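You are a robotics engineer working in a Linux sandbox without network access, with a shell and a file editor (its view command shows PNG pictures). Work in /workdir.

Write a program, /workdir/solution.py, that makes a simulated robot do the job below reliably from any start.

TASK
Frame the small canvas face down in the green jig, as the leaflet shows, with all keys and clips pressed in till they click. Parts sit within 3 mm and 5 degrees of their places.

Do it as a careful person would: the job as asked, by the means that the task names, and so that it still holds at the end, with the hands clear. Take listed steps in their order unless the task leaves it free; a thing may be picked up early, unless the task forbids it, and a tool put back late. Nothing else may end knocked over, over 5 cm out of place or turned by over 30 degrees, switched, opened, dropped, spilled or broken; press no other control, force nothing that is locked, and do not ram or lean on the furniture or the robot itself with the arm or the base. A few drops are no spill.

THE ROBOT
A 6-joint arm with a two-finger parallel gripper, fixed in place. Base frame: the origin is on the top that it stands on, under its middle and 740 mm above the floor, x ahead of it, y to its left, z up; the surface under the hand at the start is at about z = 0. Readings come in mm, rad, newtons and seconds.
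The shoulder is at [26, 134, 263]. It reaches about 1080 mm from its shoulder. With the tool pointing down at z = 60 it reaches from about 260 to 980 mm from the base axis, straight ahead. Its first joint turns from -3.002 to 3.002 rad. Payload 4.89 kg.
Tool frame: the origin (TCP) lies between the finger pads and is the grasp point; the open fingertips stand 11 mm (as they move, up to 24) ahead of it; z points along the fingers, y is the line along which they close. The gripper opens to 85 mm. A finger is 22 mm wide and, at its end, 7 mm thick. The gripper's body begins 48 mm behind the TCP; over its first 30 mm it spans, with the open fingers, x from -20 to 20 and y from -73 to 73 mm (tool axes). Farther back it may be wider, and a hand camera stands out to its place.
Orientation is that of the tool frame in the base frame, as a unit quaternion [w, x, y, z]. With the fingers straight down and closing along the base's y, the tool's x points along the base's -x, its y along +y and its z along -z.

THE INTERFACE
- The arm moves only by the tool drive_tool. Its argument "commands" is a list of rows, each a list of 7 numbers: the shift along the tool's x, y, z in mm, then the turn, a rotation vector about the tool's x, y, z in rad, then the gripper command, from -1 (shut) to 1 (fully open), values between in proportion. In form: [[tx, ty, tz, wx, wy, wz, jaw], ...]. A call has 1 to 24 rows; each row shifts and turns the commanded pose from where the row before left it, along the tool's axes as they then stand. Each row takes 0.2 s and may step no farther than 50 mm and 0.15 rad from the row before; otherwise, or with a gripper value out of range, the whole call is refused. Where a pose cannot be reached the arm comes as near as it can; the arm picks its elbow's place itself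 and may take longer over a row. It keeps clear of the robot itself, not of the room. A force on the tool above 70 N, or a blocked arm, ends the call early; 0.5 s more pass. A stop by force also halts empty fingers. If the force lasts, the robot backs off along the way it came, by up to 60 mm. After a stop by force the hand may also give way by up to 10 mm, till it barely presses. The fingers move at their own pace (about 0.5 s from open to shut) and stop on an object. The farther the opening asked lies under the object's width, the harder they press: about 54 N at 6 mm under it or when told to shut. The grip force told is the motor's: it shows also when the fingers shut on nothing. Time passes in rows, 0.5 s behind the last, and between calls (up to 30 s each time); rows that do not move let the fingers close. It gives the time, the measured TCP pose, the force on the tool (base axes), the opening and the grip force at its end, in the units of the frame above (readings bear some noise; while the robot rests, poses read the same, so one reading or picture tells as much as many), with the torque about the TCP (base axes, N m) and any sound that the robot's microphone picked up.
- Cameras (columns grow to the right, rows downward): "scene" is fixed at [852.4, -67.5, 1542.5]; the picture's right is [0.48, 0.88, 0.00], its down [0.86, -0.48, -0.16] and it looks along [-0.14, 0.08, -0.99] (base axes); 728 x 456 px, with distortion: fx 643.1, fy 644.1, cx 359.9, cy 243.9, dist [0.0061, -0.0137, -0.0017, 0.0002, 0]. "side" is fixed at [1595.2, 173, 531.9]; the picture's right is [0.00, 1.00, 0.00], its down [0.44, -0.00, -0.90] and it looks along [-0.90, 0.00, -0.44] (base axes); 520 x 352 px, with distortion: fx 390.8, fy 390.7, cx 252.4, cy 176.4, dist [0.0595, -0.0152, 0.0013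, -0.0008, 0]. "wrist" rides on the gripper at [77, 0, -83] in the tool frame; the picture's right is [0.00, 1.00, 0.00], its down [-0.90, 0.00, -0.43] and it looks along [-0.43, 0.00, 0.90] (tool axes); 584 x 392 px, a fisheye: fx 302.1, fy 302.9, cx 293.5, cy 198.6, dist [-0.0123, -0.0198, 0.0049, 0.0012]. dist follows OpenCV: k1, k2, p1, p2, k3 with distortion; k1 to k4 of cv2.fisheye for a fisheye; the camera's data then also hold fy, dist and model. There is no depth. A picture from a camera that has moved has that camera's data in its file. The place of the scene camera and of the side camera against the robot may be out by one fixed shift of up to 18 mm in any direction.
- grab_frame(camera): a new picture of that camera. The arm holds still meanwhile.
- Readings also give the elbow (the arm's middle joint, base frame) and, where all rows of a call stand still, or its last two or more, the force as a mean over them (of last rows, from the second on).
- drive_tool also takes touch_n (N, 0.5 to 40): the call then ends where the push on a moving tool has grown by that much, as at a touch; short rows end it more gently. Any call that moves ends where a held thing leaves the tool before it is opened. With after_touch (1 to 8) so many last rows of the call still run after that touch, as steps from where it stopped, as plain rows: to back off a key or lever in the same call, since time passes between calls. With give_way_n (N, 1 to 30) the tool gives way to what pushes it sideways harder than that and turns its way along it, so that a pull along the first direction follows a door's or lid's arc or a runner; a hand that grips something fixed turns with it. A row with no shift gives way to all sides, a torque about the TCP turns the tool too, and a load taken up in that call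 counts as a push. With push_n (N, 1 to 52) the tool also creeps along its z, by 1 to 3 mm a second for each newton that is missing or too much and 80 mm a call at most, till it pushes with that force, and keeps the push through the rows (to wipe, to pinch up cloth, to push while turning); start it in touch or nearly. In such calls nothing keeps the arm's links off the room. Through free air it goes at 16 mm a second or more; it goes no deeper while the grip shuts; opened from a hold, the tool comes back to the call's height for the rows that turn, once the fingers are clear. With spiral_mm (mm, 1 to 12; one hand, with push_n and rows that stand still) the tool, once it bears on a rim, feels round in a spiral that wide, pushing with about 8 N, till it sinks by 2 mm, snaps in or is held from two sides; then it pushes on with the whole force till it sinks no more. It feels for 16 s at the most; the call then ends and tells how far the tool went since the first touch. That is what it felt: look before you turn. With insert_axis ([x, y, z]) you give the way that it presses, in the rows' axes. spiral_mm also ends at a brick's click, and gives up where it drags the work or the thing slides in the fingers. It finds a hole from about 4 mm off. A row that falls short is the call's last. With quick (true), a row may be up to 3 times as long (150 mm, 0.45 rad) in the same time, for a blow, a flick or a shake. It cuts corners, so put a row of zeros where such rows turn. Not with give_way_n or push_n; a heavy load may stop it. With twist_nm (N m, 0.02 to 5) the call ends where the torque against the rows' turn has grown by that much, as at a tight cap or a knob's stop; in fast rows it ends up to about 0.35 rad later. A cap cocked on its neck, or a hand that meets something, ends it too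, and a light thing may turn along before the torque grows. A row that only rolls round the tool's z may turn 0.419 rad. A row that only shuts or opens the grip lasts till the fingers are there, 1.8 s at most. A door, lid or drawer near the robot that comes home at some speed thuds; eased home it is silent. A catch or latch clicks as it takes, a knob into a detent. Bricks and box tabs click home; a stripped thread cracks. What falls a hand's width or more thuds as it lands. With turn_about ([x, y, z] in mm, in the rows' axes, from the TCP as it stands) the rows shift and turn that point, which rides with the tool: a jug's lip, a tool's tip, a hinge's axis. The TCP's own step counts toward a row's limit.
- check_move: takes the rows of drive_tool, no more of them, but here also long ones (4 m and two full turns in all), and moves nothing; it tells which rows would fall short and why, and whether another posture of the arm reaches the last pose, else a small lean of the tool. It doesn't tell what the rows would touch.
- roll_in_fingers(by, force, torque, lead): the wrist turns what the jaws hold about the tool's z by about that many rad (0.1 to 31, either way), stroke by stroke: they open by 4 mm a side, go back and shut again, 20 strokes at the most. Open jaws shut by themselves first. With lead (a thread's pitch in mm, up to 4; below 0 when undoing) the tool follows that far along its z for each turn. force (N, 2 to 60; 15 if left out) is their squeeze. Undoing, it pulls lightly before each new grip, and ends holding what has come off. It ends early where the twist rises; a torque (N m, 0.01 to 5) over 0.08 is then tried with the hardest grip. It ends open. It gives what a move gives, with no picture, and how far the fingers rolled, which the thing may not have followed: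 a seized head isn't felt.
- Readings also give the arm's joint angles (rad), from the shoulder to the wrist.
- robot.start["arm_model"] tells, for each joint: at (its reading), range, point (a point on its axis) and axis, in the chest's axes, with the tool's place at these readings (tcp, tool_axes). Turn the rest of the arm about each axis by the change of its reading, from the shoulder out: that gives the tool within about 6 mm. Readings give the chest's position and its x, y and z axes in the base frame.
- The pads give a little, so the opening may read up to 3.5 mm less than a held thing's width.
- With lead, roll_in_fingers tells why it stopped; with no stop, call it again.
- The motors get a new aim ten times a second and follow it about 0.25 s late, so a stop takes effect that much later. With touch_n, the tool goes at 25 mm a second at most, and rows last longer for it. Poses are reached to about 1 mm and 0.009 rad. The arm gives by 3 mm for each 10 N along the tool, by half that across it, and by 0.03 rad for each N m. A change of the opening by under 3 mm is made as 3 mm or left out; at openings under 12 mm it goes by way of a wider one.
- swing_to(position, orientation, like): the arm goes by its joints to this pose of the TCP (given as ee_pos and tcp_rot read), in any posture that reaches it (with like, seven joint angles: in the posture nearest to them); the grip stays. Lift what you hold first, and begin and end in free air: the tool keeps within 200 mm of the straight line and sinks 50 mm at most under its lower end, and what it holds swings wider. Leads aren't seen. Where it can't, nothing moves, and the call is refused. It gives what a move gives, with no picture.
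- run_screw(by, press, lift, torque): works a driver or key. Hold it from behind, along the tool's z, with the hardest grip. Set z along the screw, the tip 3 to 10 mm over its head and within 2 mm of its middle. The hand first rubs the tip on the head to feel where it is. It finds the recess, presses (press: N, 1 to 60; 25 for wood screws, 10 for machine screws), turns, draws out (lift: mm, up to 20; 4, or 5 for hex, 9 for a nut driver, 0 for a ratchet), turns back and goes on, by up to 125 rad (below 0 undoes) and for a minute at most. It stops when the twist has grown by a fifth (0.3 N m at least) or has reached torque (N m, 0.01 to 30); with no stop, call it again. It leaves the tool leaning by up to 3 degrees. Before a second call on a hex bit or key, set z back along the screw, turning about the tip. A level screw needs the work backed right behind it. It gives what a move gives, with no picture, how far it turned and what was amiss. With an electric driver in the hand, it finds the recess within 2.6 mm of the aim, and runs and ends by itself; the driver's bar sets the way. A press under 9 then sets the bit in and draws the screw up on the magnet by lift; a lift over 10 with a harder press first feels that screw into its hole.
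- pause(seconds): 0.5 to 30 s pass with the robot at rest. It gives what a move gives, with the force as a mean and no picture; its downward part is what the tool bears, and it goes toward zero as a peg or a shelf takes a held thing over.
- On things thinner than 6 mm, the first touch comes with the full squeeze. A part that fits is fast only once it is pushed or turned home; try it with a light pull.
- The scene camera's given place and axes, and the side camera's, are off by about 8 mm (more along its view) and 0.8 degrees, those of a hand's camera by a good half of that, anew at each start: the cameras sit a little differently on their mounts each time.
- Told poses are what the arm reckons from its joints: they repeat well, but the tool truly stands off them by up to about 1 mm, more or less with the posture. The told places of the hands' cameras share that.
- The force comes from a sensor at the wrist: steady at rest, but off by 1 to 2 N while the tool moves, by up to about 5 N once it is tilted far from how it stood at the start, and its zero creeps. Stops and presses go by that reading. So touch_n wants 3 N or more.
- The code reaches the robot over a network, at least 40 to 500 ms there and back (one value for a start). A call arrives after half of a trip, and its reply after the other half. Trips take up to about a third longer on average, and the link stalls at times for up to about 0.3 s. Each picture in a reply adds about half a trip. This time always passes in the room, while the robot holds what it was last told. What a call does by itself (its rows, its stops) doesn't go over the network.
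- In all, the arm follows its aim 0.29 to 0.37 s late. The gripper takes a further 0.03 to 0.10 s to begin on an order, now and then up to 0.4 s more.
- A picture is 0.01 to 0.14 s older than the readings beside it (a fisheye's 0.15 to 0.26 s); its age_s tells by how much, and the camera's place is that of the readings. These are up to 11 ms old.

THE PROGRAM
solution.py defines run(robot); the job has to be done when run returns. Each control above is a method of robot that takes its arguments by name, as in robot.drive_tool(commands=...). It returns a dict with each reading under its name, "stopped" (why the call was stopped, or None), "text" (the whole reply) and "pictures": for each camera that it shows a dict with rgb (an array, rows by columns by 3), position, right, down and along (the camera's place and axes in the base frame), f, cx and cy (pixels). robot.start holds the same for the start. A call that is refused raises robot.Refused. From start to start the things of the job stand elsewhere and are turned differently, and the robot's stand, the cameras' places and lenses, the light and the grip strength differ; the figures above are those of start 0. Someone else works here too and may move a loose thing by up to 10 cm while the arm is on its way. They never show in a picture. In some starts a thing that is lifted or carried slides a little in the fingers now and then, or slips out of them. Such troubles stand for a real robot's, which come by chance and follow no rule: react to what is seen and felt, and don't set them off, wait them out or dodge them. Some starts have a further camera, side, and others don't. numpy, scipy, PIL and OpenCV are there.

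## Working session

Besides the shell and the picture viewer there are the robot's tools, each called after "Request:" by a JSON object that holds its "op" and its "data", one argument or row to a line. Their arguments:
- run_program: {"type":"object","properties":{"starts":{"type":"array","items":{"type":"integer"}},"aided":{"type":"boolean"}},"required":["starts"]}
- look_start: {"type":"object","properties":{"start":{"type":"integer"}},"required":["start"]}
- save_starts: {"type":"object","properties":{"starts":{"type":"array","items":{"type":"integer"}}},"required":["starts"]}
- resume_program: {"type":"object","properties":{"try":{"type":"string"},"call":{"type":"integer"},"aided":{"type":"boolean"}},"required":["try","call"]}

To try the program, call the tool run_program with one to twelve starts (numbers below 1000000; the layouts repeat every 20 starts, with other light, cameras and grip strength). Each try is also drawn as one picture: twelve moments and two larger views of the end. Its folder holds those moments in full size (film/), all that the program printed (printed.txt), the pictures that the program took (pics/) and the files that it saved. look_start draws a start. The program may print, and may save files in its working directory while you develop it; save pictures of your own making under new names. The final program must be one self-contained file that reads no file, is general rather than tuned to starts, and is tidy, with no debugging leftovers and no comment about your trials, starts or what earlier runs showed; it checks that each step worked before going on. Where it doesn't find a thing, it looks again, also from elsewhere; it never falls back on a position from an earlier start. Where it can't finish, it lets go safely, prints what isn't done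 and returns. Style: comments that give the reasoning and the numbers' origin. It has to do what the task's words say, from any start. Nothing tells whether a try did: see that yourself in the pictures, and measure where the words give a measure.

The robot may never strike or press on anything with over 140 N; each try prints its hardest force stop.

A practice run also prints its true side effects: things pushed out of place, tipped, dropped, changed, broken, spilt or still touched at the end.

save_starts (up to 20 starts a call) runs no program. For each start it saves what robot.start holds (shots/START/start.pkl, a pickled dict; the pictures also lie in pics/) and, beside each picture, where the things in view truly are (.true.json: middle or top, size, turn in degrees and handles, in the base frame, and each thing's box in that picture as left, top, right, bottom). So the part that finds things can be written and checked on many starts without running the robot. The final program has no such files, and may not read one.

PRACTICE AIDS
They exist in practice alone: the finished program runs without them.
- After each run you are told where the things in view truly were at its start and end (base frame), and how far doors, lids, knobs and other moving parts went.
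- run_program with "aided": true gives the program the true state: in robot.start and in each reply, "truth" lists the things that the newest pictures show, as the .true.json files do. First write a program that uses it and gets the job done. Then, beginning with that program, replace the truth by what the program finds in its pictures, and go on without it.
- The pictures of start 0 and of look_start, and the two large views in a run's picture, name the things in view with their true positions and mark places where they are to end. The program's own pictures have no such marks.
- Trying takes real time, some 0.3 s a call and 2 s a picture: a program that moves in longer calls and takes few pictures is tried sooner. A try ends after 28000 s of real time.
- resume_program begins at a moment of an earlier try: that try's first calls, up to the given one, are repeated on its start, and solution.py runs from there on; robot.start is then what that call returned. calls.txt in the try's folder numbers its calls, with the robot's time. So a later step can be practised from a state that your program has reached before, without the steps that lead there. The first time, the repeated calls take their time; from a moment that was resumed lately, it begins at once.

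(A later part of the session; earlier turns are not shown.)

```bash
cd /workdir; cat src/p9*
```

```text
# ----------------------------------------------------------------------------------------
# The job, in the leaflet's order: long mouldings, short ones, keys, canvas, clips
# ----------------------------------------------------------------------------------------

TRIES = 20  # for each part
FORCES = (8, 14, 20, 27, 35, 43, 50)  # N; push fits take up to 45


class Seat:
    """Where a part belongs, in the axes of the jig or of the frame."""

    def __init__(self, kind, pose):
        self.kind, self.pose = kind, pose
        self.part, self.done, self.tries = None, False, 0
        self.fast = False  # the part has been pressed home once

    def vacate(self):
        self.part.placed = False
        self.part.failures += 0.5
        self.part, self.done, self.fast = None, False, False


def all_seats():
    x, y = (FRAME_LENGTH - MOULDING_WIDTH) / 2, (FRAME_WIDTH - MOULDING_WIDTH) / 2  # the middle lines
    sides = [turn(z=rad(angle)) @ shift(y=-off) for angle, off in ((180, y), (0, y), (90, x), (-90, x))]
    seats = [Seat(kind, raised(side, PLATE_TOP)) for kind, side in zip((LONG, LONG, SHORT, SHORT), sides)]
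    seats += [Seat(KEYS, level((x * i, y * j, FRAME_TOP - KEY_HEIGHT / 2), -i * j * rad(45)))
              for i, j in ((1, 1), (-1, -1), (1, -1), (-1, 1))]
    seats += [Seat(PICTURE, shift(z=PLATE_TOP + LIP_HEIGHT))]
    return seats + [Seat(CLIPS, side @ level((0, HOLE_OFFSET, FRAME_TOP), rad(90))) for side in sides]


class Framer(Handler):
    def __init__(self, robot):
        super().__init__(robot)
        self.seats = all_seats()
        self.frame = None  # once laid, it has 0.8 mm of play each way in the jig

    def place_of(self, seat):
        return (self.jig if seat.kind in (LONG, SHORT) else self.frame) @ seat.pose

    # ---- getting a part into the hand

    def goals(self, seat):
        """Where a part may be let go. Keys and canvas fit either way round, and a clip can be
        turned once it is in its hole. A key is held by its upper half, so it goes half in."""
        turns = {KEYS: (0, 180), PICTURE: (0, 180), CLIPS: sorted(range(-165, 181, 15), key=abs)}
        place = raised(self.place_of(seat), {KEYS: KEY_HEIGHT / 2 + 1, CLIPS: 1.0}.get(seat.kind, 0))
        return [place @ turn(z=rad(angle)) for angle in turns.get(seat.kind, [0])]

    def plan_fitting(self, part, seat, boxes):
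        grasps = self.reachable(part, grasps_of(part, *FITTING_FACES[part.kind]), boxes)
        return self.plan(part, grasps, self.goals(seat), boxes)

    def seat_holds(self, pose, seat, boxes):
        """The holds that a part lying this way up offers and that have room at the seat."""
        grasps = grasps_of(Thing(seat.kind, pose, 1.0, None), *FITTING_FACES[seat.kind])
        return [g for g, gap in zip(grasps, self.hold_room(self.goals(seat), grasps, boxes).max(0)) if gap > LEAST_ROOM]

    def plan_two_goes(self, part, seat, boxes):
        """A plan to lay the part where it can then be taken as the seat needs it, even if it
        comes to lie a little askew. Failing that, any open spot is a step forward."""
        def handy(spots):
            holds = self.seat_holds(spots[0], seat, boxes)
            turned = [[moved(turn(z=angle) @ spot, spot[:3, 3]) for spot in spots] for angle in (-0.12, 0.12)]
            room = np.min([self.hold_room(poses, holds, boxes).max(1, initial=0) for poses in turned], 0)
            return [spot for spot, gap in zip(spots, room) if gap > LEAST_ROOM]

        plan = self.plan_aside(part, boxes, pick=handy)
        if plan or not self.seat_is_open(part, seat, boxes):
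            return plan
        return self.plan_aside(part, boxes, pick=lambda spots: [s for s in spots if distance(s, part.pose) > 50])

    def seat_is_open(self, part, seat, boxes):
        return bool(self.seat_holds(righted(part.pose, HANDY_WAYS_UP[part.kind][0]), seat, boxes))

    def frame_in_reach(self, boxes):
        """Whether an upright hand has room over each corner and side of the frame."""
        return all(self.room([hand_pose(apply(self.jig, (x, y, 95)), yaw) for yaw in np.radians(range(0, 360, 45))],
                             46, boxes, 5).max() > 5 for x, y in lattice([-138, 0, 138], [-108, 108]))

    def make_way(self, part, seat):
        """Moves whatever keeps the hand from a part: a neighbour, else the leaflet."""
        def possible(boxes):
            return self.can_take(part, boxes) and self.seat_is_open(part, seat, boxes)

        around = [Box(pose, (-60, -60, -60), (60, 60, 60), 60) for pose in (part.pose, self.place_of(seat))]
        near = sorted((thing for thing in self.in_the_way(around) if thing is not part and thing.failures < 2),
                      key=lambda thing: min(box.gap(thing.points()).min() for box in part.boxes()))
        for thing in near:
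            if possible(self.boxes(part, thing)) and self.plan_aside(thing, self.boxes(thing), around):
                return self.set_aside(thing, around)
        if possible(self.boxes(part, leaflet=False)):
            return self.shift_leaflet(self.leaflet_places(), lambda b: self.frame_in_reach(b) and possible(b), part)
        if near and possible(self.boxes(part, *near, leaflet=False)):
            return self.set_aside(near[0], around)
        part.failures += 1
        raise Failed(f"a {part.kind.name} cannot be taken where it lies")

    def fetch(self, seat):
        """Takes a part with a hold that suits the seat, and returns the pose it is to get."""
        def promise(part):
            plan = self.plan_fitting(part, seat, self.boxes(part))
            ease = 0.03 * (1 + plan.worth) if plan else 0
            return min(part.best, 0.88) + 0.02 * part.sure - 0.06 * part.failures + ease

        for _ in range(5):
            self.search(seat.kind)
            room = [Box(self.place_of(seat), low, high, 5) for low, high in seat.kind.boxes]
            strays = sorted(self.in_the_way(room), key=lambda thing: thing.kind is seat.kind)
            if strays and strays[0].kind is not seat.kind:
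                self.set_aside(strays[0])
                continue
            part = strays[0] if strays else max(self.loose(seat.kind), key=promise)
            self.inspect(part)
            plan = self.plan_fitting(part, seat, self.boxes(part))
            if plan:
                self.take(part, plan.grasp)
                return plan.goal
            plan = self.plan_two_goes(part, seat, self.boxes(part))
            if plan:
                self.take(part, plan.grasp)
                self.set_down(plan.goal)
            else:
                self.make_way(part, seat)
        raise Failed(f"no {seat.kind.name} could be taken as it is needed")

    # ---- putting parts in; each is true if the part is down in its place

    def height_over(self, goal):
        return self.held_pose[2, 3] - goal[2, 3]

    def lay_moulding(self, goal):
        """The blocks leave 0.8 mm each way, less than the arm is true to. So one end dips in
        well clear of its block and is led into its corner; then the other end clears its own.
        The commands overshoot by 1 to 2 mm, which the arm's give takes up."""
        span = (FRAME_LENGTH if self.held.kind is LONG else FRAME_WIDTH) - MOULDING_WIDTH

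        def at(along, first, second):
            """For each end: how far it is inward of its place, and how far above it."""
            yaw, tilt = np.subtract(first, second) / span
            return goal @ shift(along, *np.add(first, second) / 2) @ turn(y=-tilt, z=yaw)

        # Outside its place the moulding passes the mitres, down to just over the 10 mm high blocks.
        self.bring(goal @ shift(0, -5, 32))
        self.poise(goal @ shift(0, -5, 29))
        if self.guide(goal @ shift(0, -5, 15), 3, touch_n=4) and self.height_over(goal) > 18:
            return False
        self.guide(at(-5, (2.5, 15), (-7, 15)), 1.5)
        self.guide(at(-5, (2.5, 2), (-7, 15)), 2)
        self.guide(at(1.8, (-0.5, 2), (-7, 15)), 1)
        self.guide(at(1.8, (-1.5, 2), (3, 15)), 1)  # in from over the block, against the mitre
        self.guide(at(1.5, (-1.5, 0), (3, 6)), 2)
        self.guide(at(1.0, (-1.5, 0), (-3, 6)), 1)  # out against the block, or lip would land on lip
        self.guide(at(0.5, (-1.5, 0), (-2, -1)), 2)
        if self.height_over(goal) > 2.5:
            return False
        self.guide(goal @ shift(y=-0.3), 2)
        return True

    def sink(self, goal, start, end, enough, force):
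        """Lowers the held part from `start` to `end` mm over its goal. If it bears on a rim
        while more than `enough` too high, it feels round for the opening."""
        self.poise(raised(goal, start))
        unloaded = self.arm.force[2]  # the sensor is off by up to 5 N with the hand tilted far
        if self.guide(raised(goal, end), 1.2, touch_n=4) and self.height_over(goal) > enough:
            self.guide(raised(goal, end), 0.6, touch_n=force + 1)  # on the chamfer it only needs more push
        if self.height_over(goal) > enough:
            self.arm.push(max(force + unloaded, 2.0), spiral=4)
        if self.height_over(goal) > enough:
            self.feel_hold()
            return False
        return True

    def set_key(self, goal):
        """With the key 25 mm over the slot the camera sees both, so that its own error drops out."""
        self.bring(raised(goal, KEY_HEIGHT / 2 + 24))
        slot, share, _ = fit_outline(SLOT, raised(goal, -1), [self.snap()], (1, 1, 0, 0, 0, 0.01), (2.5, 2, 1.5))
        return self.sink(raised(slot, 1) if share > 0.5 else goal, KEY_HEIGHT / 2 + 6, 0.5, 4, 10)

    def lay_canvas(self, goal):
        self.bring(raised(goal, CANVAS_HEIGHT + 10))
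        return self.sink(goal, CANVAS_HEIGHT + 4, -1, 4, 8)

    def stand_clip(self, goal):
        """The pin has 0.4 mm of play. Between the fingers the camera sees both hole and knob."""
        self.bring(raised(goal, PIN_LENGTH + 14))
        view, across = self.snap(), self.arm.pose[:3, 1]
        hole, share, _ = fit_outline(HOLE, raised(goal, -1), [view], (1.5, 1.5, 0, 0, 0, 0), (2.5, 2, 1.5))
        off = knob_offset(view, apply(self.held_pose, KNOB_TOP * UP), across) * across
        return self.sink(shift(*-off) @ raised(hole, 1) if share > 0.7 else goal, PIN_LENGTH + 3, 1.5, 4, 7)

    # ---- finishing and checking

    def check_frame(self, seat=None):
        """Looks whether each moulding that was laid lies in its place, and where the frame is."""
        self.set_jaws(85)
        view = self.look(apply(self.jig, (0, 0, FRAME_TOP)), 310)
        keyed = any(seat.part for seat in self.seats if seat.kind is KEYS)
        amiss = []
        for seat in [seat for seat in self.seats[:4] if seat.part and not keyed]:
            place = self.place_of(seat)
            pose, share, _ = fit_outline(seat.kind.look, place, [view], (2, 2, 0, 0, 0, 0.01), (4, 3, 2, 1.5))
            seat.part.pose = pose
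            if share < 0.45 or distance(pose, place) > 2.5 or norm(turn_between(pose, place)) > rad(1):
                amiss.append(seat.kind.name)
                seat.vacate()
        self.update(view)
        if amiss:
            raise Failed(f"a {amiss[0]} does not lie in its place")
        if all(seat.part for seat in self.seats[:4]):
            self.frame, _, _ = fit_outline(FRAME, self.jig, [view], (0.8, 0.8, 0, 0, 0, 0.004), (3, 2, 1.5))

    def press(self, top):
        """Presses on a point with the shut fingertips, harder step by step, till a click is
        heard. Returns whether it was, and how far above the point the fingertips ended."""
        arm = self.arm
        self.set_jaws(0)
        # With its elbow bent by over 2.55 rad the arm chatters on a hard stop. Leaning the hand
        # by 12 degrees opens the elbow; it then presses with the outer edge of one fingertip.
        tools = np.array([hand_pose(top, yaw) @ turn(x=lean) @ shift(y=-7 * np.sign(lean), z=-finger_reach(0))
                          for yaw, lean in lattice(np.radians(range(0, 360, 15)), np.radians([0, -12, 12]))])
        costs = 20 * np.maximum(posture(tools)[0][:, 2] - 2.54, 0) + 50 * (1 + tools[:, 2, 2])
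        costs += [0.3 * norm(turn_between(arm.aim, tool)) for tool in tools]
        tool = tools[np.where(self.room(raised(tools, 3), 0, self.boxes()) > 0, costs, 99).argmin()]
        self.travel(raised(tool, 18))
        arm.settle(raised(tool, 18), 0.5)
        before = arm.clicks
        arm.nudge(-18 * UP, 2.5, touch_n=4)
        for force in FORCES:
            # What stands high is cocked or beside its place, and only gets a light push.
            if arm.clicks > before or force > 15 and arm.pose[2, 3] > tool[2, 3] + 4:
                break
            arm.push(force)
        height = arm.pose[2, 3] - tool[2, 3]
        arm.lift_off(20)
        return arm.clicks > before, height

    def press_key(self, seat):
        top = apply(self.place_of(seat), KEY_HEIGHT / 2 * UP)
        clicked, height = self.press(top)
        if clicked and height < 2:
            return
        self.set_jaws(85)
        view = self.look(top, 160)
        _, share, _ = fit_outline(KEY_FACE, self.place_of(seat), [view], (1, 1, 0, 0, 0, 0.02), (2.5, 2, 1.5))
        if share < 0.5 or height > 4:
            seat.vacate()
            self.update(view, [KEYS])
            raise Failed("a key is not in its slot")
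        if height > 0.3:  # flush after the hardest push, it has clicked before or unheard
            raise Failed("a key did not click")

    def check_canvas(self, seat):
        self.set_jaws(85)
        place = self.place_of(seat)
        view = self.look(place[:3, 3], 300)
        pose, share, _ = fit_outline(CANVAS, place, [view], (2, 2, 3, 0.03, 0.03, 0.01), (4, 3, 2, 1.5))
        off = pose[:3, 3] - place[:3, 3]
        if share < 0.6 or norm(off[:2]) > 3 or off[2] > 3 or norm(turn_between(pose, place)) > rad(1.5):
            seat.vacate()
            self.update(view)
            raise Failed("the canvas does not lie in the frame")

    def turn_clip(self, part, place):
        """Takes the standing clip by its knob, the fingertips above its tab, and turns it."""
        arm = self.arm
        grasps = [Grasp(hand_pose((3 + finger_reach(KNOB_WIDTH)) * UP, yaw), 26, KNOB_WIDTH, 1.0)
                  for yaw in np.radians(range(0, 360, 30))]
        plan = self.plan(part, self.reachable(part, grasps, self.boxes(part)), [place], self.boxes(part))
        if not plan:
            raise Failed("there is no room to turn a clip")
        self.set_jaws(plan.grasp.opening)
        self.travel(raised(part.pose @ plan.grasp.tool, self.hover_height(part, plan.grasp)))
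        self.close_on(part, plan.grasp)
        try:
            arm.follow(glide(arm.aim, place @ inv(part.pose) @ arm.aim, finger_points(KNOB_WIDTH), 5, 0.12))
        finally:
            self.let_go()

    def press_clip(self, seat):
        """The tab is turned over the canvas first, for a clip that has clicked is fast."""
        place = self.place_of(seat)
        for _ in range(4):
            view = self.look(place[:3, 3], 150)
            pose = find_tab(view, place[:3, 3])
            if pose is None:
                seat.vacate()
                self.update(view, [CLIPS])
                raise Failed("a clip does not stand in its hole")
            seat.part.pose = pose
            if norm(turn_between(pose, place)) < rad(4.5 if seat.fast else 2.5):
                break
            self.turn_clip(seat.part, moved(place, pose[:3, 3]))
        else:
            raise Failed("a clip's tab does not point inward")
        clicked, height = self.press(np.r_[pose[:2, 3], FRAME_TOP + KNOB_TOP])
        if not clicked and not -4 < height < 0:  # before the click it stands a millimetre higher
            raise Failed("a clip did not click")

    def fill(self, seat):
        put_in, finish = {LONG: (self.lay_moulding, self.check_frame), SHORT: (self.lay_moulding, self.check_frame),
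                          KEYS: (self.set_key, self.press_key), PICTURE: (self.lay_canvas, self.check_canvas),
                          CLIPS: (self.stand_clip, self.press_clip)}[seat.kind]
        if not seat.part:
            if seat.kind is PICTURE:
                self.check_frame()  # the keys have drawn the frame together
            goal = self.fetch(seat)
            for _ in range(2):
                if put_in(goal):
                    break
                self.arm.nudge(15 * UP, 5)
            else:
                raise Failed(f"a {seat.kind.name} did not go into its place")
            seat.part, self.held.placed = self.held, True
            self.let_go()
            seat.part.pose = moved(goal, self.place_of(seat)[:3, 3])
        finish(seat)
        seat.done, seat.fast = True, seat.kind.small

    # ---- the whole job

    def set_up(self):
        self.calibrate(self.get_bearings())
        self.leaflet_home = self.leaflet
        self.survey(RIGHT_SIDE)

    def free_shoulder(self):
        """The leaflet may stand so near the robot that the arm cannot swing to the mouldings."""
        hands = np.array([hand_pose(apply(self.jig, (x, y, 100)), 0) for x, y in ((-500, -80), (-400, 120))])
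        needed = np.nanmin(posture(hands)[0][:, 0])
        if self.swing_range(self.boxes())[0] > needed:
            self.shift_leaflet(self.leaflet_places(),
                               lambda boxes: self.swing_range(boxes)[0] < needed and self.frame_in_reach(boxes))

    def put_leaflet_back(self):
        if distance(self.leaflet, self.leaflet_home) > 15:
            self.shift_leaflet(self.leaflet_home[None], lambda boxes: True)

    def persist(self, step, tries):
        """Repeats a step till it works, with the hand made free between the tries."""
        trouble = None
        for _ in range(tries):
            try:
                if trouble:
                    self.recover(trouble)
                return step()
            except TROUBLES as failure:
                trouble = str(failure)
                print("trying again:", trouble)
        raise Failed(trouble)

    def next_part(self):
        seat = next(seat for seat in self.seats if not seat.done)
        seat.tries += 1
        if seat.tries <= TRIES:
            self.fill(seat)

    def assemble(self):
        self.persist(self.set_up, 3)
        self.persist(self.free_shoulder, TRIES)
        self.survey(LEFT_SIDE)
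        while not all(seat.done for seat in self.seats):
            pops = self.arm.pops
            self.persist(self.next_part, TRIES)
            if self.arm.pops > pops:  # a push fit has come undone, so all are pressed again
                for seat in self.seats:
                    seat.done &= not seat.fast
            if any(seat.tries > TRIES for seat in self.seats):
                raise Failed("a part keeps coming out of its place")

    def withdraw(self):
        """Leaves the hand empty, open and well above the work."""
        arm = self.arm
        if self.held:
            try:
                self.recover("")
            except TROUBLES:
                if self.held:  # straight down onto whatever is there, so that it does not fall
                    arm.nudge(-self.held_pose[2, 3] * UP, 3, touch_n=4)
                    self.let_go()
        self.back_off()
        if self.leaflet_home is not None:
            try:
                self.persist(self.put_leaflet_back, 8)
            except Failed:
                print("not done: the leaflet is not back in its place")
            self.set_jaws(85)
            self.look(self.jig[:3, 3], 360)


def run(robot):
    framer = Framer(robot)
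    try:
        framer.assemble()
    except TROUBLES as trouble:
        print("giving up:", trouble)
    try:
        framer.withdraw()
    except TROUBLES as trouble:
        print("the hand stays where it is:", trouble)
    missing = [seat.kind.name for seat in framer.seats if not seat.done]
    print("not done: " + ", ".join(missing) if missing else "the canvas is framed")
```

```bash
cd /workdir; cat src/p3* src/p7*; cat dev/mk.py dev/devlog.py dev/resume.py
```

```text
# ----------------------------------------------------------------------------------------
# Pictures
# ----------------------------------------------------------------------------------------

def wiggle(x):
    """A small change of pose: three shifts, then three turns."""
    return shift(*x[:3]) @ turn(*x[3:6])


class View:
    """One picture with its camera. `mount` corrects the told place of the camera."""

    def __init__(self, picture, mount=np.eye(4), gain=1.0):
        self.rgb = picture["rgb"].astype(np.float32) * np.float32(gain)
        self.told = np.eye(4)
        self.told[:3] = np.column_stack([picture[k] for k in ("right", "down", "along", "position")])
        self.pose = self.told @ mount
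        self.focal = np.array([picture["f"], picture.get("fy", picture["f"])])
        self.middle = np.array([picture["cx"], picture["cy"]])
        self.bend = picture.get("dist", np.zeros(5))
        self.fisheye = picture.get("model") == "fisheye"
        rows, columns = np.indices(self.rgb.shape[:2])
        # The fisheye's picture fades to black a little over 1 rad from its axis.
        self.usable = (np.hypot(columns - self.middle[0], rows - self.middle[1])
                       < 1.02 * self.focal[0]).astype(np.uint8)
        self.usable[:3] = self.usable[-3:] = self.usable[:, :3] = self.usable[:, -3:] = 0
        self.field = self.usable  # what the hand leaves in view
        self.channels = {}

    def project(self, points, pose=None):
        pose = self.pose if pose is None else pose
        p = (points - pose[:3, 3]) @ pose[:3, :3]
        off, k = np.hypot(p[..., 0], p[..., 1]) + 1e-9, self.bend
        angle = np.minimum(np.arctan2(off, p[..., 2]), 1.4)
        if self.fisheye:
            a = angle * angle
            radius = angle * (1 + a * (k[0] + a * (k[1] + a * (k[2] + a * k[3]))))
        else:
            radius = np.tan(angle)  # the fixed camera only gives first guesses
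        return self.middle + self.focal * p[..., :2] * (radius / off)[..., None]

    def scale(self, point):
        """Pixels to the mm at a point."""
        return self.focal[0] / norm(point - self.pose[:3, 3])

    def hide(self, points, margin=3):
        hull = cv2.convexHull(self.project(points).round().astype(np.int32))
        cv2.fillConvexPoly(self.usable, hull, 0)
        cv2.polylines(self.usable, [hull], True, 0, 2 * margin + 1)

    def hide_sheet(self, box):
        """Piece by piece, as the lens bends a long edge."""
        count = np.ceil(box.half / 35).astype(int)
        for piece in lattice(*map(range, count)):
            corners = (2 * (piece + lattice([0, 1], [0, 1], [0, 1])) / count - 1) * box.half
            self.hide(apply(box.pose, corners), 1)

    def hide_hand(self, tool, opening):
        fingers = finger_points(opening)
        for side in (-1, 1):
            self.hide(apply(tool, fingers[side * fingers[:, 1] > 0]))
            linkage = lattice([-18, 18], side * np.array([opening / 2 + 3, opening / 2 + 32]),
                              [finger_reach(opening) - 37, -60])
            self.hide(apply(tool, linkage))
        self.hide(apply(tool, lattice([-20, 20], [-60, 60], [-48, -60])))
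        self.field = self.usable.copy()

    def shows(self, pixels):
        column, row = np.moveaxis(pixels.round().astype(int), -1, 0)
        return self.usable[row.clip(0, len(self.usable) - 1), column.clip(0, self.usable.shape[1] - 1)] > 0

    def channel(self, mix):
        """The picture in a colour mix: weights for red, green and blue, or a function of the view."""
        if not callable(mix):
            return self.rgb @ np.float32(mix)
        if mix not in self.channels:
            self.channels[mix] = mix(self)
        return self.channels[mix]

    def from_above(self, image, points):
        """The image as it lies on a grid of points, and where that is in view."""
        pixels = self.project(points).astype(np.float32)
        return cv2.remap(image, pixels[..., 0], pixels[..., 1], cv2.INTER_LINEAR), self.shows(pixels)


def ground_grid(pose, size, cell):
    """Points of a grid round a pose; columns run along its x, rows along its y."""
    x, y = (np.arange(-round(s / 2 / cell), round(s / 2 / cell) + 1) * cell for s in size)
    return apply(pose, np.dstack([*np.meshgrid(x, y), np.zeros((len(y), len(x)))]))


class Outline:
    """Edges of a thing's flat faces, as points with their outward directions. The face is
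    the brighter side of each edge in the colour mix. `holes` are dark within, and single
    `lines` have the face on their left. With `pale_sides` an edge does not show where the
    side below it is in view."""

    def __init__(self, mix, faces, holes=(), lines=(), spacing=8.0, pale_sides=False):
        self.mix, self.faces, self.holes, self.pale_sides = mix, faces, holes, pale_sides
        edges = [(a, b, UP) for a, b in np.array(lines, float)]
        for corners, sign in [(f, 1) for f in faces] + [(h, -1) for h in holes]:
            following = np.roll(corners, -1, 0)
            edges += [(a, b, sign * np.cross(corners, following).sum(0)) for a, b in zip(corners, following)]
        points, outward = [], []
        for a, b, normal in edges:
            count = max(1, round(norm(b - a) / min(spacing, max(2.5, norm(b - a) / 4))))
            out = np.cross(b - a, normal)
            points += [a + (b - a) * t for t in np.linspace(0, 1, count + 2)[1:-1]]
            outward += [out / norm(out)] * count
        self.points, self.outward = np.array(points), np.array(outward)


def find_edges(view, image, points, outward, along, reach):
    """For points on a model's edges: the picture's edges within `reach` mm of them.
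    Returns the places, the edges' normals, and which points were seen and found."""
    pixels = view.project(points)
    tangent = view.project(points + 0.5 * along) - pixels
    normal = tangent[:, ::-1] * [1, -1] / norm(tangent, axis=1, keepdims=True)
    stride = np.sum(normal * (view.project(points + outward) - pixels), 1)
    normal *= np.sign(stride)[:, None]
    span = np.clip(np.abs(stride) * reach, 1.5, 30.0)
    steps = np.arange(-math.ceil(span.max()) - 2, math.ceil(span.max()) + 2.1, 0.5)
    probes = pixels[:, None] + normal[:, None] * steps[:, None]
    profile = map_coordinates(image, [probes[..., 1], probes[..., 0]], order=1, mode="nearest")
    drop = profile[:, :-4] - profile[:, 4:]  # over 2 pixels
    steps = steps[2:-2]
    peak = (drop >= np.roll(drop, 1, 1)) & (drop > np.roll(drop, -1, 1)) & (np.abs(steps) <= span[:, None])
    best = np.argmax(peak * drop * (1 - 0.4 * (steps / span[:, None]) ** 2).clip(0), 1).clip(1, len(steps) - 2)
    index = np.arange(len(points))
    before, top, after = (drop[index, best + k] for k in (-1, 0, 1))
    offset = steps[best] + 0.25 * (before - after) / np.minimum(before - 2 * top + after, -1e-6)
    seen = view.shows(pixels)
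    places = pixels + normal * offset.clip(-31, 31)[:, None]
    # An edge must drop by a sixth of the bright side, which grain and wood figure do not.
    found = seen & peak[index, best] & (top > 0.16 * profile[index, best] + 3) & view.shows(places)
    return places, normal, seen, found


def fit_outline(outline, pose, views, leeway, reaches=(6, 3, 1.5, 1.5), mount_leeway=None):
    """Moves a pose till the outline lies on the edges in the views. `leeway` is how far each
    of its six freedoms is expected to be off; `mount_leeway` frees the camera's mount too.
    Returns the pose, the share of the visible edge points that agree, and the mount's change."""
    spread = np.r_[leeway, np.zeros(6) if mount_leeway is None else mount_leeway]
    free = np.flatnonzero(spread)
    images = [cv2.GaussianBlur(view.channel(outline.mix), (0, 0), 0.7) for view in views]
    x, share = np.zeros(12), 0.0
    for reach in reaches:
        now, mount = pose @ wiggle(x), wiggle(x[6:])
        points, outward = apply(now, outline.points), outline.outward @ now[:3, :3].T
        edges = []
        for view, image in zip(views, images):
            kept, view.pose = view.pose, view.pose @ mount
            places, normal, seen, found = find_edges(view, image, points, outward, np.cross(now[:3, 2], outward), reach)
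            if outline.pale_sides:
                seen &= np.sum((view.pose[:3, 3] - points) * outward, 1) < 0
            edges.append((places, normal, seen, found & seen))
            view.pose = kept

        def misses(x):
            points, mount = apply(pose @ wiggle(x), outline.points), wiggle(x[6:])
            return np.concatenate([np.sum((view.project(points[found], view.pose @ mount) - places[found])
                                          * normal[found], 1)
                                   for view, (places, normal, _, found) in zip(views, edges)])

        miss = misses(x)
        if len(miss) < 8:
            return pose, 0.0, np.eye(4)
        slopes = np.column_stack([(misses(x + 0.01 * spread[k] * np.eye(12)[k]) - miss) / 0.01 for k in free])
        step = np.zeros(len(free))
        for width in np.geomspace(max(0.5, reach), 0.4, 8):  # outliers lose weight bit by bit
            weight = 4 / (1 + ((miss + slopes @ step) / width) ** 2) / (1 + width ** 2)
            step = -np.linalg.solve(slopes.T * weight @ slopes + np.eye(len(free)),
                                    slopes.T * weight @ miss + x[free] / spread[free])
        x[free] += step * spread[free]
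        share = np.sum(np.abs(misses(x)) < 1.2) / sum(seen.sum() for _, _, seen, _ in edges)
    return pose @ wiggle(x), share, wiggle(x[6:])


# ----------------------------------------------------------------------------------------
# Ways to take hold of the parts
# ----------------------------------------------------------------------------------------

# A pair of faces for the jaws, in the part's axes: the line along which they close, groups
# of points that the pads should cover, the part's width there (0 if it is not known), the
# opening to come in with, planes (normal, offset) that the fingers must stay beyond, and
# how good a hold it is.
Faces = namedtuple("Faces", "axis contacts width opening planes worth")
Grasp = namedtuple("Grasp", "tool opening width worth")  # the tool's pose is in the part's axes
LEANS = np.radians([0, -15, 15, -30, 30, -45, 45, -58, 58])


def spread(middle, half, count=5):
    return middle + np.linspace(-half, half, count)


def bar_faces(axis, middle, width, openings, floors, top, worth):
    """Both sides of a bar round a point; the fingertips stay above a floor."""
    heights = np.linspace(floors[0] + 1, top - 1, 5)
    contacts = middle + lattice(spread(0, 9), heights) @ [np.cross(axis, Z), Z]
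    return [Faces(axis, [contacts], width, opening, [(Z, floor)], worth - 0.02 * (openings[0] - opening))
            for opening in openings for floor in floors]


# Mouldings are taken above the lip and near the middle, so that they hang level. Where they
# lie close together only the 7 mm thin ends of the fingers go between them.
MOULDING_FACES = [faces for x in (0, -25, 25, -55, 55) for faces in
                  bar_faces(Y, x * X, MOULDING_WIDTH, (46, 40), (10, 17.5), MOULDING_HEIGHT, 1 - abs(x) / 130)]
# The canvas lies face down, so the fingertips stay 6 mm above its cloth.
CROSSBAR_FACES = [faces for y in (0, -28, 28) for faces in
                  bar_faces(X, y * Y, CROSSBAR_WIDTH, (36,), (6,), CANVAS_HEIGHT, 1 - abs(y) / 100)]
STRETCHER_SPOTS = [(X, -106, 0), (X, 106, 0), (Y, -34, -76), (Y, -34, 76), (Y, 34, -76), (Y, 34, 76)]
STRETCHER_FACES = [faces for axis, x, y in STRETCHER_SPOTS for faces in
                   bar_faces(axis, x * X + y * Y, STRETCHER_WIDTH, (42,), (5.5,), CANVAS_HEIGHT, 0.8)]
KEY_FACES = [Faces(X, [lattice([0], spread(0, 6), spread(0, 7, 8))], 20, 32, [], 1.6),
             Faces(Y, [lattice([x], [0], spread(0, 7, 8)) for x in (-9, 9)], 14.4, 27, [], 1.3),
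             Faces(Z, [lattice(spread(0, 8), spread(0, 4), [0])], KEY_HEIGHT, 28, [], 1.0)]
ABOVE_TAB = (Z, TAB_THICKNESS + 1.2)
KNOB_FACES = [Faces(X, [lattice([0], spread(0, 3), spread(7.2, 4.2))], KNOB_WIDTH, 26, [ABOVE_TAB], 1.3),
              Faces(Y, [lattice(spread(0, 3), [0], spread(7.2, 4.2))], KNOB_WIDTH, 26, [], 1.2)]
TAB_FACES = [Faces(Z, [lattice(spread(19, 7), spread(0, 5), [0.8])], TAB_THICKNESS, 16, [(X, 9.0)], 1.0)]

# Any hold will do to set a part aside. To put it in, the fingers must also clear the frame.
ANY_FACES = {LONG: MOULDING_FACES, SHORT: MOULDING_FACES, PICTURE: CROSSBAR_FACES + STRETCHER_FACES,
             KEYS: KEY_FACES, CLIPS: KNOB_FACES + TAB_FACES}
FITTING_FACES = {LONG: (MOULDING_FACES, []), SHORT: (MOULDING_FACES, []), PICTURE: (CROSSBAR_FACES, []),
                 KEYS: (KEY_FACES[:2], [(Z, 0.5)]), CLIPS: (KNOB_FACES, [ABOVE_TAB])}
HANDY_WAYS_UP = {LONG: [Z], SHORT: [Z], PICTURE: [Z], KEYS: [Z, -Z], CLIPS: [Y, -Y]}
# A clip that stands on its knob cannot be laid down in one go, but from 51 degrees on it topples.
TOPPLING = apply(turn(y=rad(-60)), -Z)


def rough_faces(part):
    """The jaws across a small part from any side. It turns as they shut, so such a hold only
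    serves to take it out of a corner."""
    if not part.kind.small:
        return []
    core = lattice(*[spread(0, 5, 3)] * 3) + (6.8 * Z if part.kind is CLIPS else 0)
    faces = []
    for yaw in np.radians(range(0, 180, 15)):
        axis = apply(turn(z=yaw), X) @ part.pose[:3, :3]
        low, high = np.percentile(part.kind.look.corners @ axis, [0, 100])
        contacts = core + np.outer((low + high) / 2 - core @ axis, axis)
        faces.append(Faces(axis, [contacts], 0, 4 * math.ceil((high - low + 7) / 4), [], 0.5))
    return faces


def ground_plane(kind, up, clearance):
    """The plane just above what a small part rests on, when `up` (its axes) is upward."""
    return up, (kind.look.corners @ up).min() + clearance


def pinches(faces, up, planes):
    """For each lean about the closing line: the fingers set so that the pads cover the most,
    and set a little to either side of that, in case something is in the way."""
    if abs(up @ faces.axis) > 0.62:
        return
    down = faces.axis * (up @ faces.axis) - up
    contacts = np.array(faces.contacts)
    middle = contacts.mean((0, 1))
    tips = lattice(np.arange(-14, 14.1, 1.0), np.arange(-8, 14, 0.25))
    fingers = finger_points(faces.opening) - finger_reach(faces.opening) * Z
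    for lean in LEANS:
        z = apply(turn(*lean * faces.axis), down / norm(down))
        axes = np.array([np.cross(faces.axis, z), faces.axis, z])
        points = middle + tips @ axes[::2]
        free = np.ones(len(tips), bool)
        for normal, offset in faces.planes + planes:
            free &= points @ normal + (fingers @ axes @ normal).min() >= offset
        across, ahead = np.moveaxis((contacts - middle) @ axes[::2].T - tips[free, None, None], -1, 0)
        cover = (np.minimum(11 - np.abs(across), -ahead) / 2).clip(0, 1).mean(-1).min(-1)
        hold = cover - 0.005 * np.abs(tips[free, 0]) + 0.003 * tips[free, 1]
        if hold.max(initial=0) < 0.2:
            continue
        aside = tips[free, 0] - tips[free, 0][hold.argmax()]
        for band in [aside == 0] + [aside > 4, aside < -4] * (faces.width <= 20):
            k = np.where(band, hold, 0).argmax()
            for side in (1, -1) if band[k] and hold[k] >= 0.2 else ():
                tool = shift(*points[free][k] - finger_reach(faces.width) * z)
                tool[:3, :3] = axes.T * [side, side, 1]
                yield Grasp(tool, faces.opening, faces.width, faces.worth * hold[k] - 0.2 * abs(lean))


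def grasps_of(part, faces, planes):
    up = part.pose[2, :3]
    # A small part that leans on something is also tried with the fingertips above that.
    clearances = [0.9, 6.0] if np.abs(up).max() < 0.98 else [0.9]
    grounds = [[ground_plane(part.kind, up, c)] for c in clearances] if part.kind.small else [[]]
    return [grasp for pair in faces for ground in grounds for grasp in pinches(pair, up, planes + ground)]


exec(open('/workdir/dev/logs.py').read().split("if __name__")[0])
class R:
    start=dict(tcp_rot=[0,0,1,0],ee_pos=[600,200,300],wrist_force=[0,0,0],moment=[0,0,0],gripper_width=26,stopped=None)
    class Refused(Exception): pass
def mk(e):
    f=Framer(R); KIND={k.name:k for k in COUNT}
    f.jig, f.leaflet, f.mount, f.gain, f.frame, f.leaflet_home, f.doubt = e['jig'], e['leaflet'], e['mount'], e['balance'], e['frame'], e['home'], 4.0
    for name, pose, placed, match in e['things']:
        t = Thing(KIND[name], pose, match, None); t.placed = placed; f.things.append(t)
    f.arm.aim=f.arm.pose=e['tool']; f.arm.can_follow=lambda p:True; f.arm.opening=f.arm.width=e['width']
    return f


import pickle, time, inspect as _inspect, functools, builtins
np.set_printoptions(precision=2, suppress=True, linewidth=200)
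_T = open('trace.txt', 'w'); _N = dict(pics=0, calls=0, t=0.0, depth=0)
def note(*a): builtins.print(f"{_N['calls']:4d} {_N['t']:6.0f} p{_N['pics']:<3d}" + ' ' * _N['depth'], *a, file=_T, flush=True)
def print(*a): note('PRINT', *a); builtins.print(f"[c{_N['calls']} p{_N['pics']}]", *a)
class _Robot:
    def __init__(s, r): s.r = r; s.start = r.start; s.Refused = r.Refused
    def __getattr__(s, name):
        def call(**k):
            o = getattr(s.r, name)(**k); _N['calls'] += 1; _N['t'] = o.get('time_s', _N['t'])
            if name == 'drive_tool' and (o.get('stopped') or o.get('heard')):
                note('  >', o.get('heard') or '', (o.get('stopped') or '')[:75], np.array(o['ee_pos']), np.array(o['wrist_force']))
            if name == 'check_move' and 'short' in o['text']: note('  > check', o['text'][:150])
            return o
        return call
def snap(self):
    self.arm.rest(1)
    o = self.robot.grab_frame(camera="wrist"); pic = o["pictures"]["wrist"]
    view = View(pic, self.mount, self.gain); view.hide_hand(self.arm.pose, self.arm.width)
    view.truth = self.truth = o.get('truth'); view.index = _N['pics']; _N['pics'] += 1
    with open('log.pkl', 'ab') as f:
        pickle.dump(dict(pic=pic, tool=self.arm.pose, width=self.arm.width, mount=self.mount, balance=self.gain, truth=view.truth, jig=self.jig, leaflet=self.leaflet,
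            by='<'.join(s.function for s in _inspect.stack(0)[1:9] if s.function != 'traced'), held=self.held and (self.held.kind.name, self.grasp), call=_N['calls'],
            frame=getattr(self, 'frame', None), home=self.leaflet_home, things=[(t.kind.name, t.pose, t.placed, t.match) for t in self.things]), f)
    return view
Workplace.snap = snap
def _d(self, x):
    if isinstance(x, Thing): return f"<{x.kind.name} {apply(inv(self.jig), x.point).round()} m{x.match:.2f} f{x.failures}>"
    if isinstance(x, Seat): return f"<seat {x.kind.name} {x.pose[:2, 3].round()}>"
    if isinstance(x, Grasp): return f"<g o{x.opening} w{x.worth:.2f}>"
    if isinstance(x, np.ndarray) and x.shape == (4, 4): return f"{apply(inv(self.jig), x[:3, 3]).round(1)}/{math.degrees(yaw_of(inv(self.jig) @ x)):.1f}"
    if isinstance(x, (bool, float, np.bool_, str)): return str(x)[:6]
    if isinstance(x, tuple): return ' '.join(_d(self, y) for y in x)
    return ''
def trace(name):
    f = getattr(Framer, name)
    def traced(self, *a, **k):
        note(name, *[_d(self, x) for x in a]); _N['depth'] += 1
        try: r = f(self, *a, **k)
        finally: _N['depth'] -= 1
        if name in ('lay_moulding', 'sink', 'close_on', 'press'): note(' =', _d(self, r), _d(self, self.held_pose) if self.held else '', 'F', self.arm.force, 'M', self.arm.moment, 'w', self.arm.width)
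        return r
    setattr(Framer, name, traced)
for _n in 'fill take close_on set_down set_aside make_way shift_leaflet slide_leaflet recover lay_moulding sink press turn_clip search_near drag'.split():
    if hasattr(Framer, _n): trace(_n)
_fo, _fs, _th, _ch = fit_outline, fit_solid, find_tab, Handler.bring
def _diff(a, b): d = inv(a) @ b; return np.r_[d[:3, 3], np.degrees(turn_between(np.eye(4), d))].round(1)
def fit_outline(o, pose, *a, **k):
    r = _fo(o, pose, *a, **k); by = _inspect.stack(0)[1].function
    if by not in ('find_large', 'find_jig', 'fit_large'): note(' fit', by, f"{r[1]:.2f}", _diff(pose, r[0]))
    return r
def fit_solid(o, pose, *a, **k):
    r = _fs(o, pose, *a, **k); by = _inspect.stack(0)[1].function
    if by not in ('search_solid', '<listcomp>'): note(' fit', by, f"{r[1]:.2f}", _diff(pose, r[0]))
    return r
def find_tab(view, hole):
    r = _th(view, hole); note(' tab', r is not None and f"{math.degrees(yaw_of(r)):.1f} {r[:2, 3] - hole[:2]}", [(t['centre'], t['yaw'] + 90, t['tilt']) for t in view.truth or [] if t['name'] == 'canvas clip' and norm(t['centre'] - hole) < 30]); return r
def bring(self, pose):
    _ch(self, pose); p = apply(self.held_pose, self.held.kind.middle)
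    if 'truth' not in self.robot.start: return
    if self.held.kind.small: return
    for t in self.truth or []:
        if norm(t['centre'] - p) < 20: note(' held: truth - est', (t['centre'] - p).round(1), 'yaw', t['yaw'], round(math.degrees(yaw_of(self.held_pose)), 1), 'tilt', t['tilt'])
Handler.bring = bring
_run = run
def run(robot):
    t = time.time(); c = time.process_time(); _run(_Robot(robot)); print(f"robot {_N['t']:.0f} s, real {time.time() - t:.0f} s, cpu {time.process_time() - c:.0f} s")

def restore(robot, run, call):
    L = []
    with open(f'/workdir/runs/{run}/log.pkl', 'rb') as fh:
        while True:
            try: L.append(pickle.load(fh))
            except EOFError: break
    e = [x for x in L if x['call'] <= call][-1]
    f = Framer(_Robot(robot)); KIND = {k.name: k for k in COUNT}
    f.jig, f.leaflet, f.mount, f.gain, f.frame, f.leaflet_home, f.doubt = e['jig'], e['leaflet'], e['mount'], e['balance'], e['frame'], e['home'], 4.0
    for name, pose, placed, match in e['things']:
        t = Thing(KIND[name], pose, match, None); t.placed = placed; f.things.append(t)
        if placed:
            seat = min((s for s in f.seats if s.kind is t.kind), key=lambda s: distance(f.jig @ s.pose, pose)); seat.part, seat.done = t, True
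    if e['held']:
        f.arm.opening = 0.0; f.grasp = e['held'][1]; f.held_width = f.arm.width; f.release = 26
        f.held = Thing(KIND[e['held'][0]], np.eye(4), 1, None); f.held.pose = f.source = f.held_pose
    return f
```

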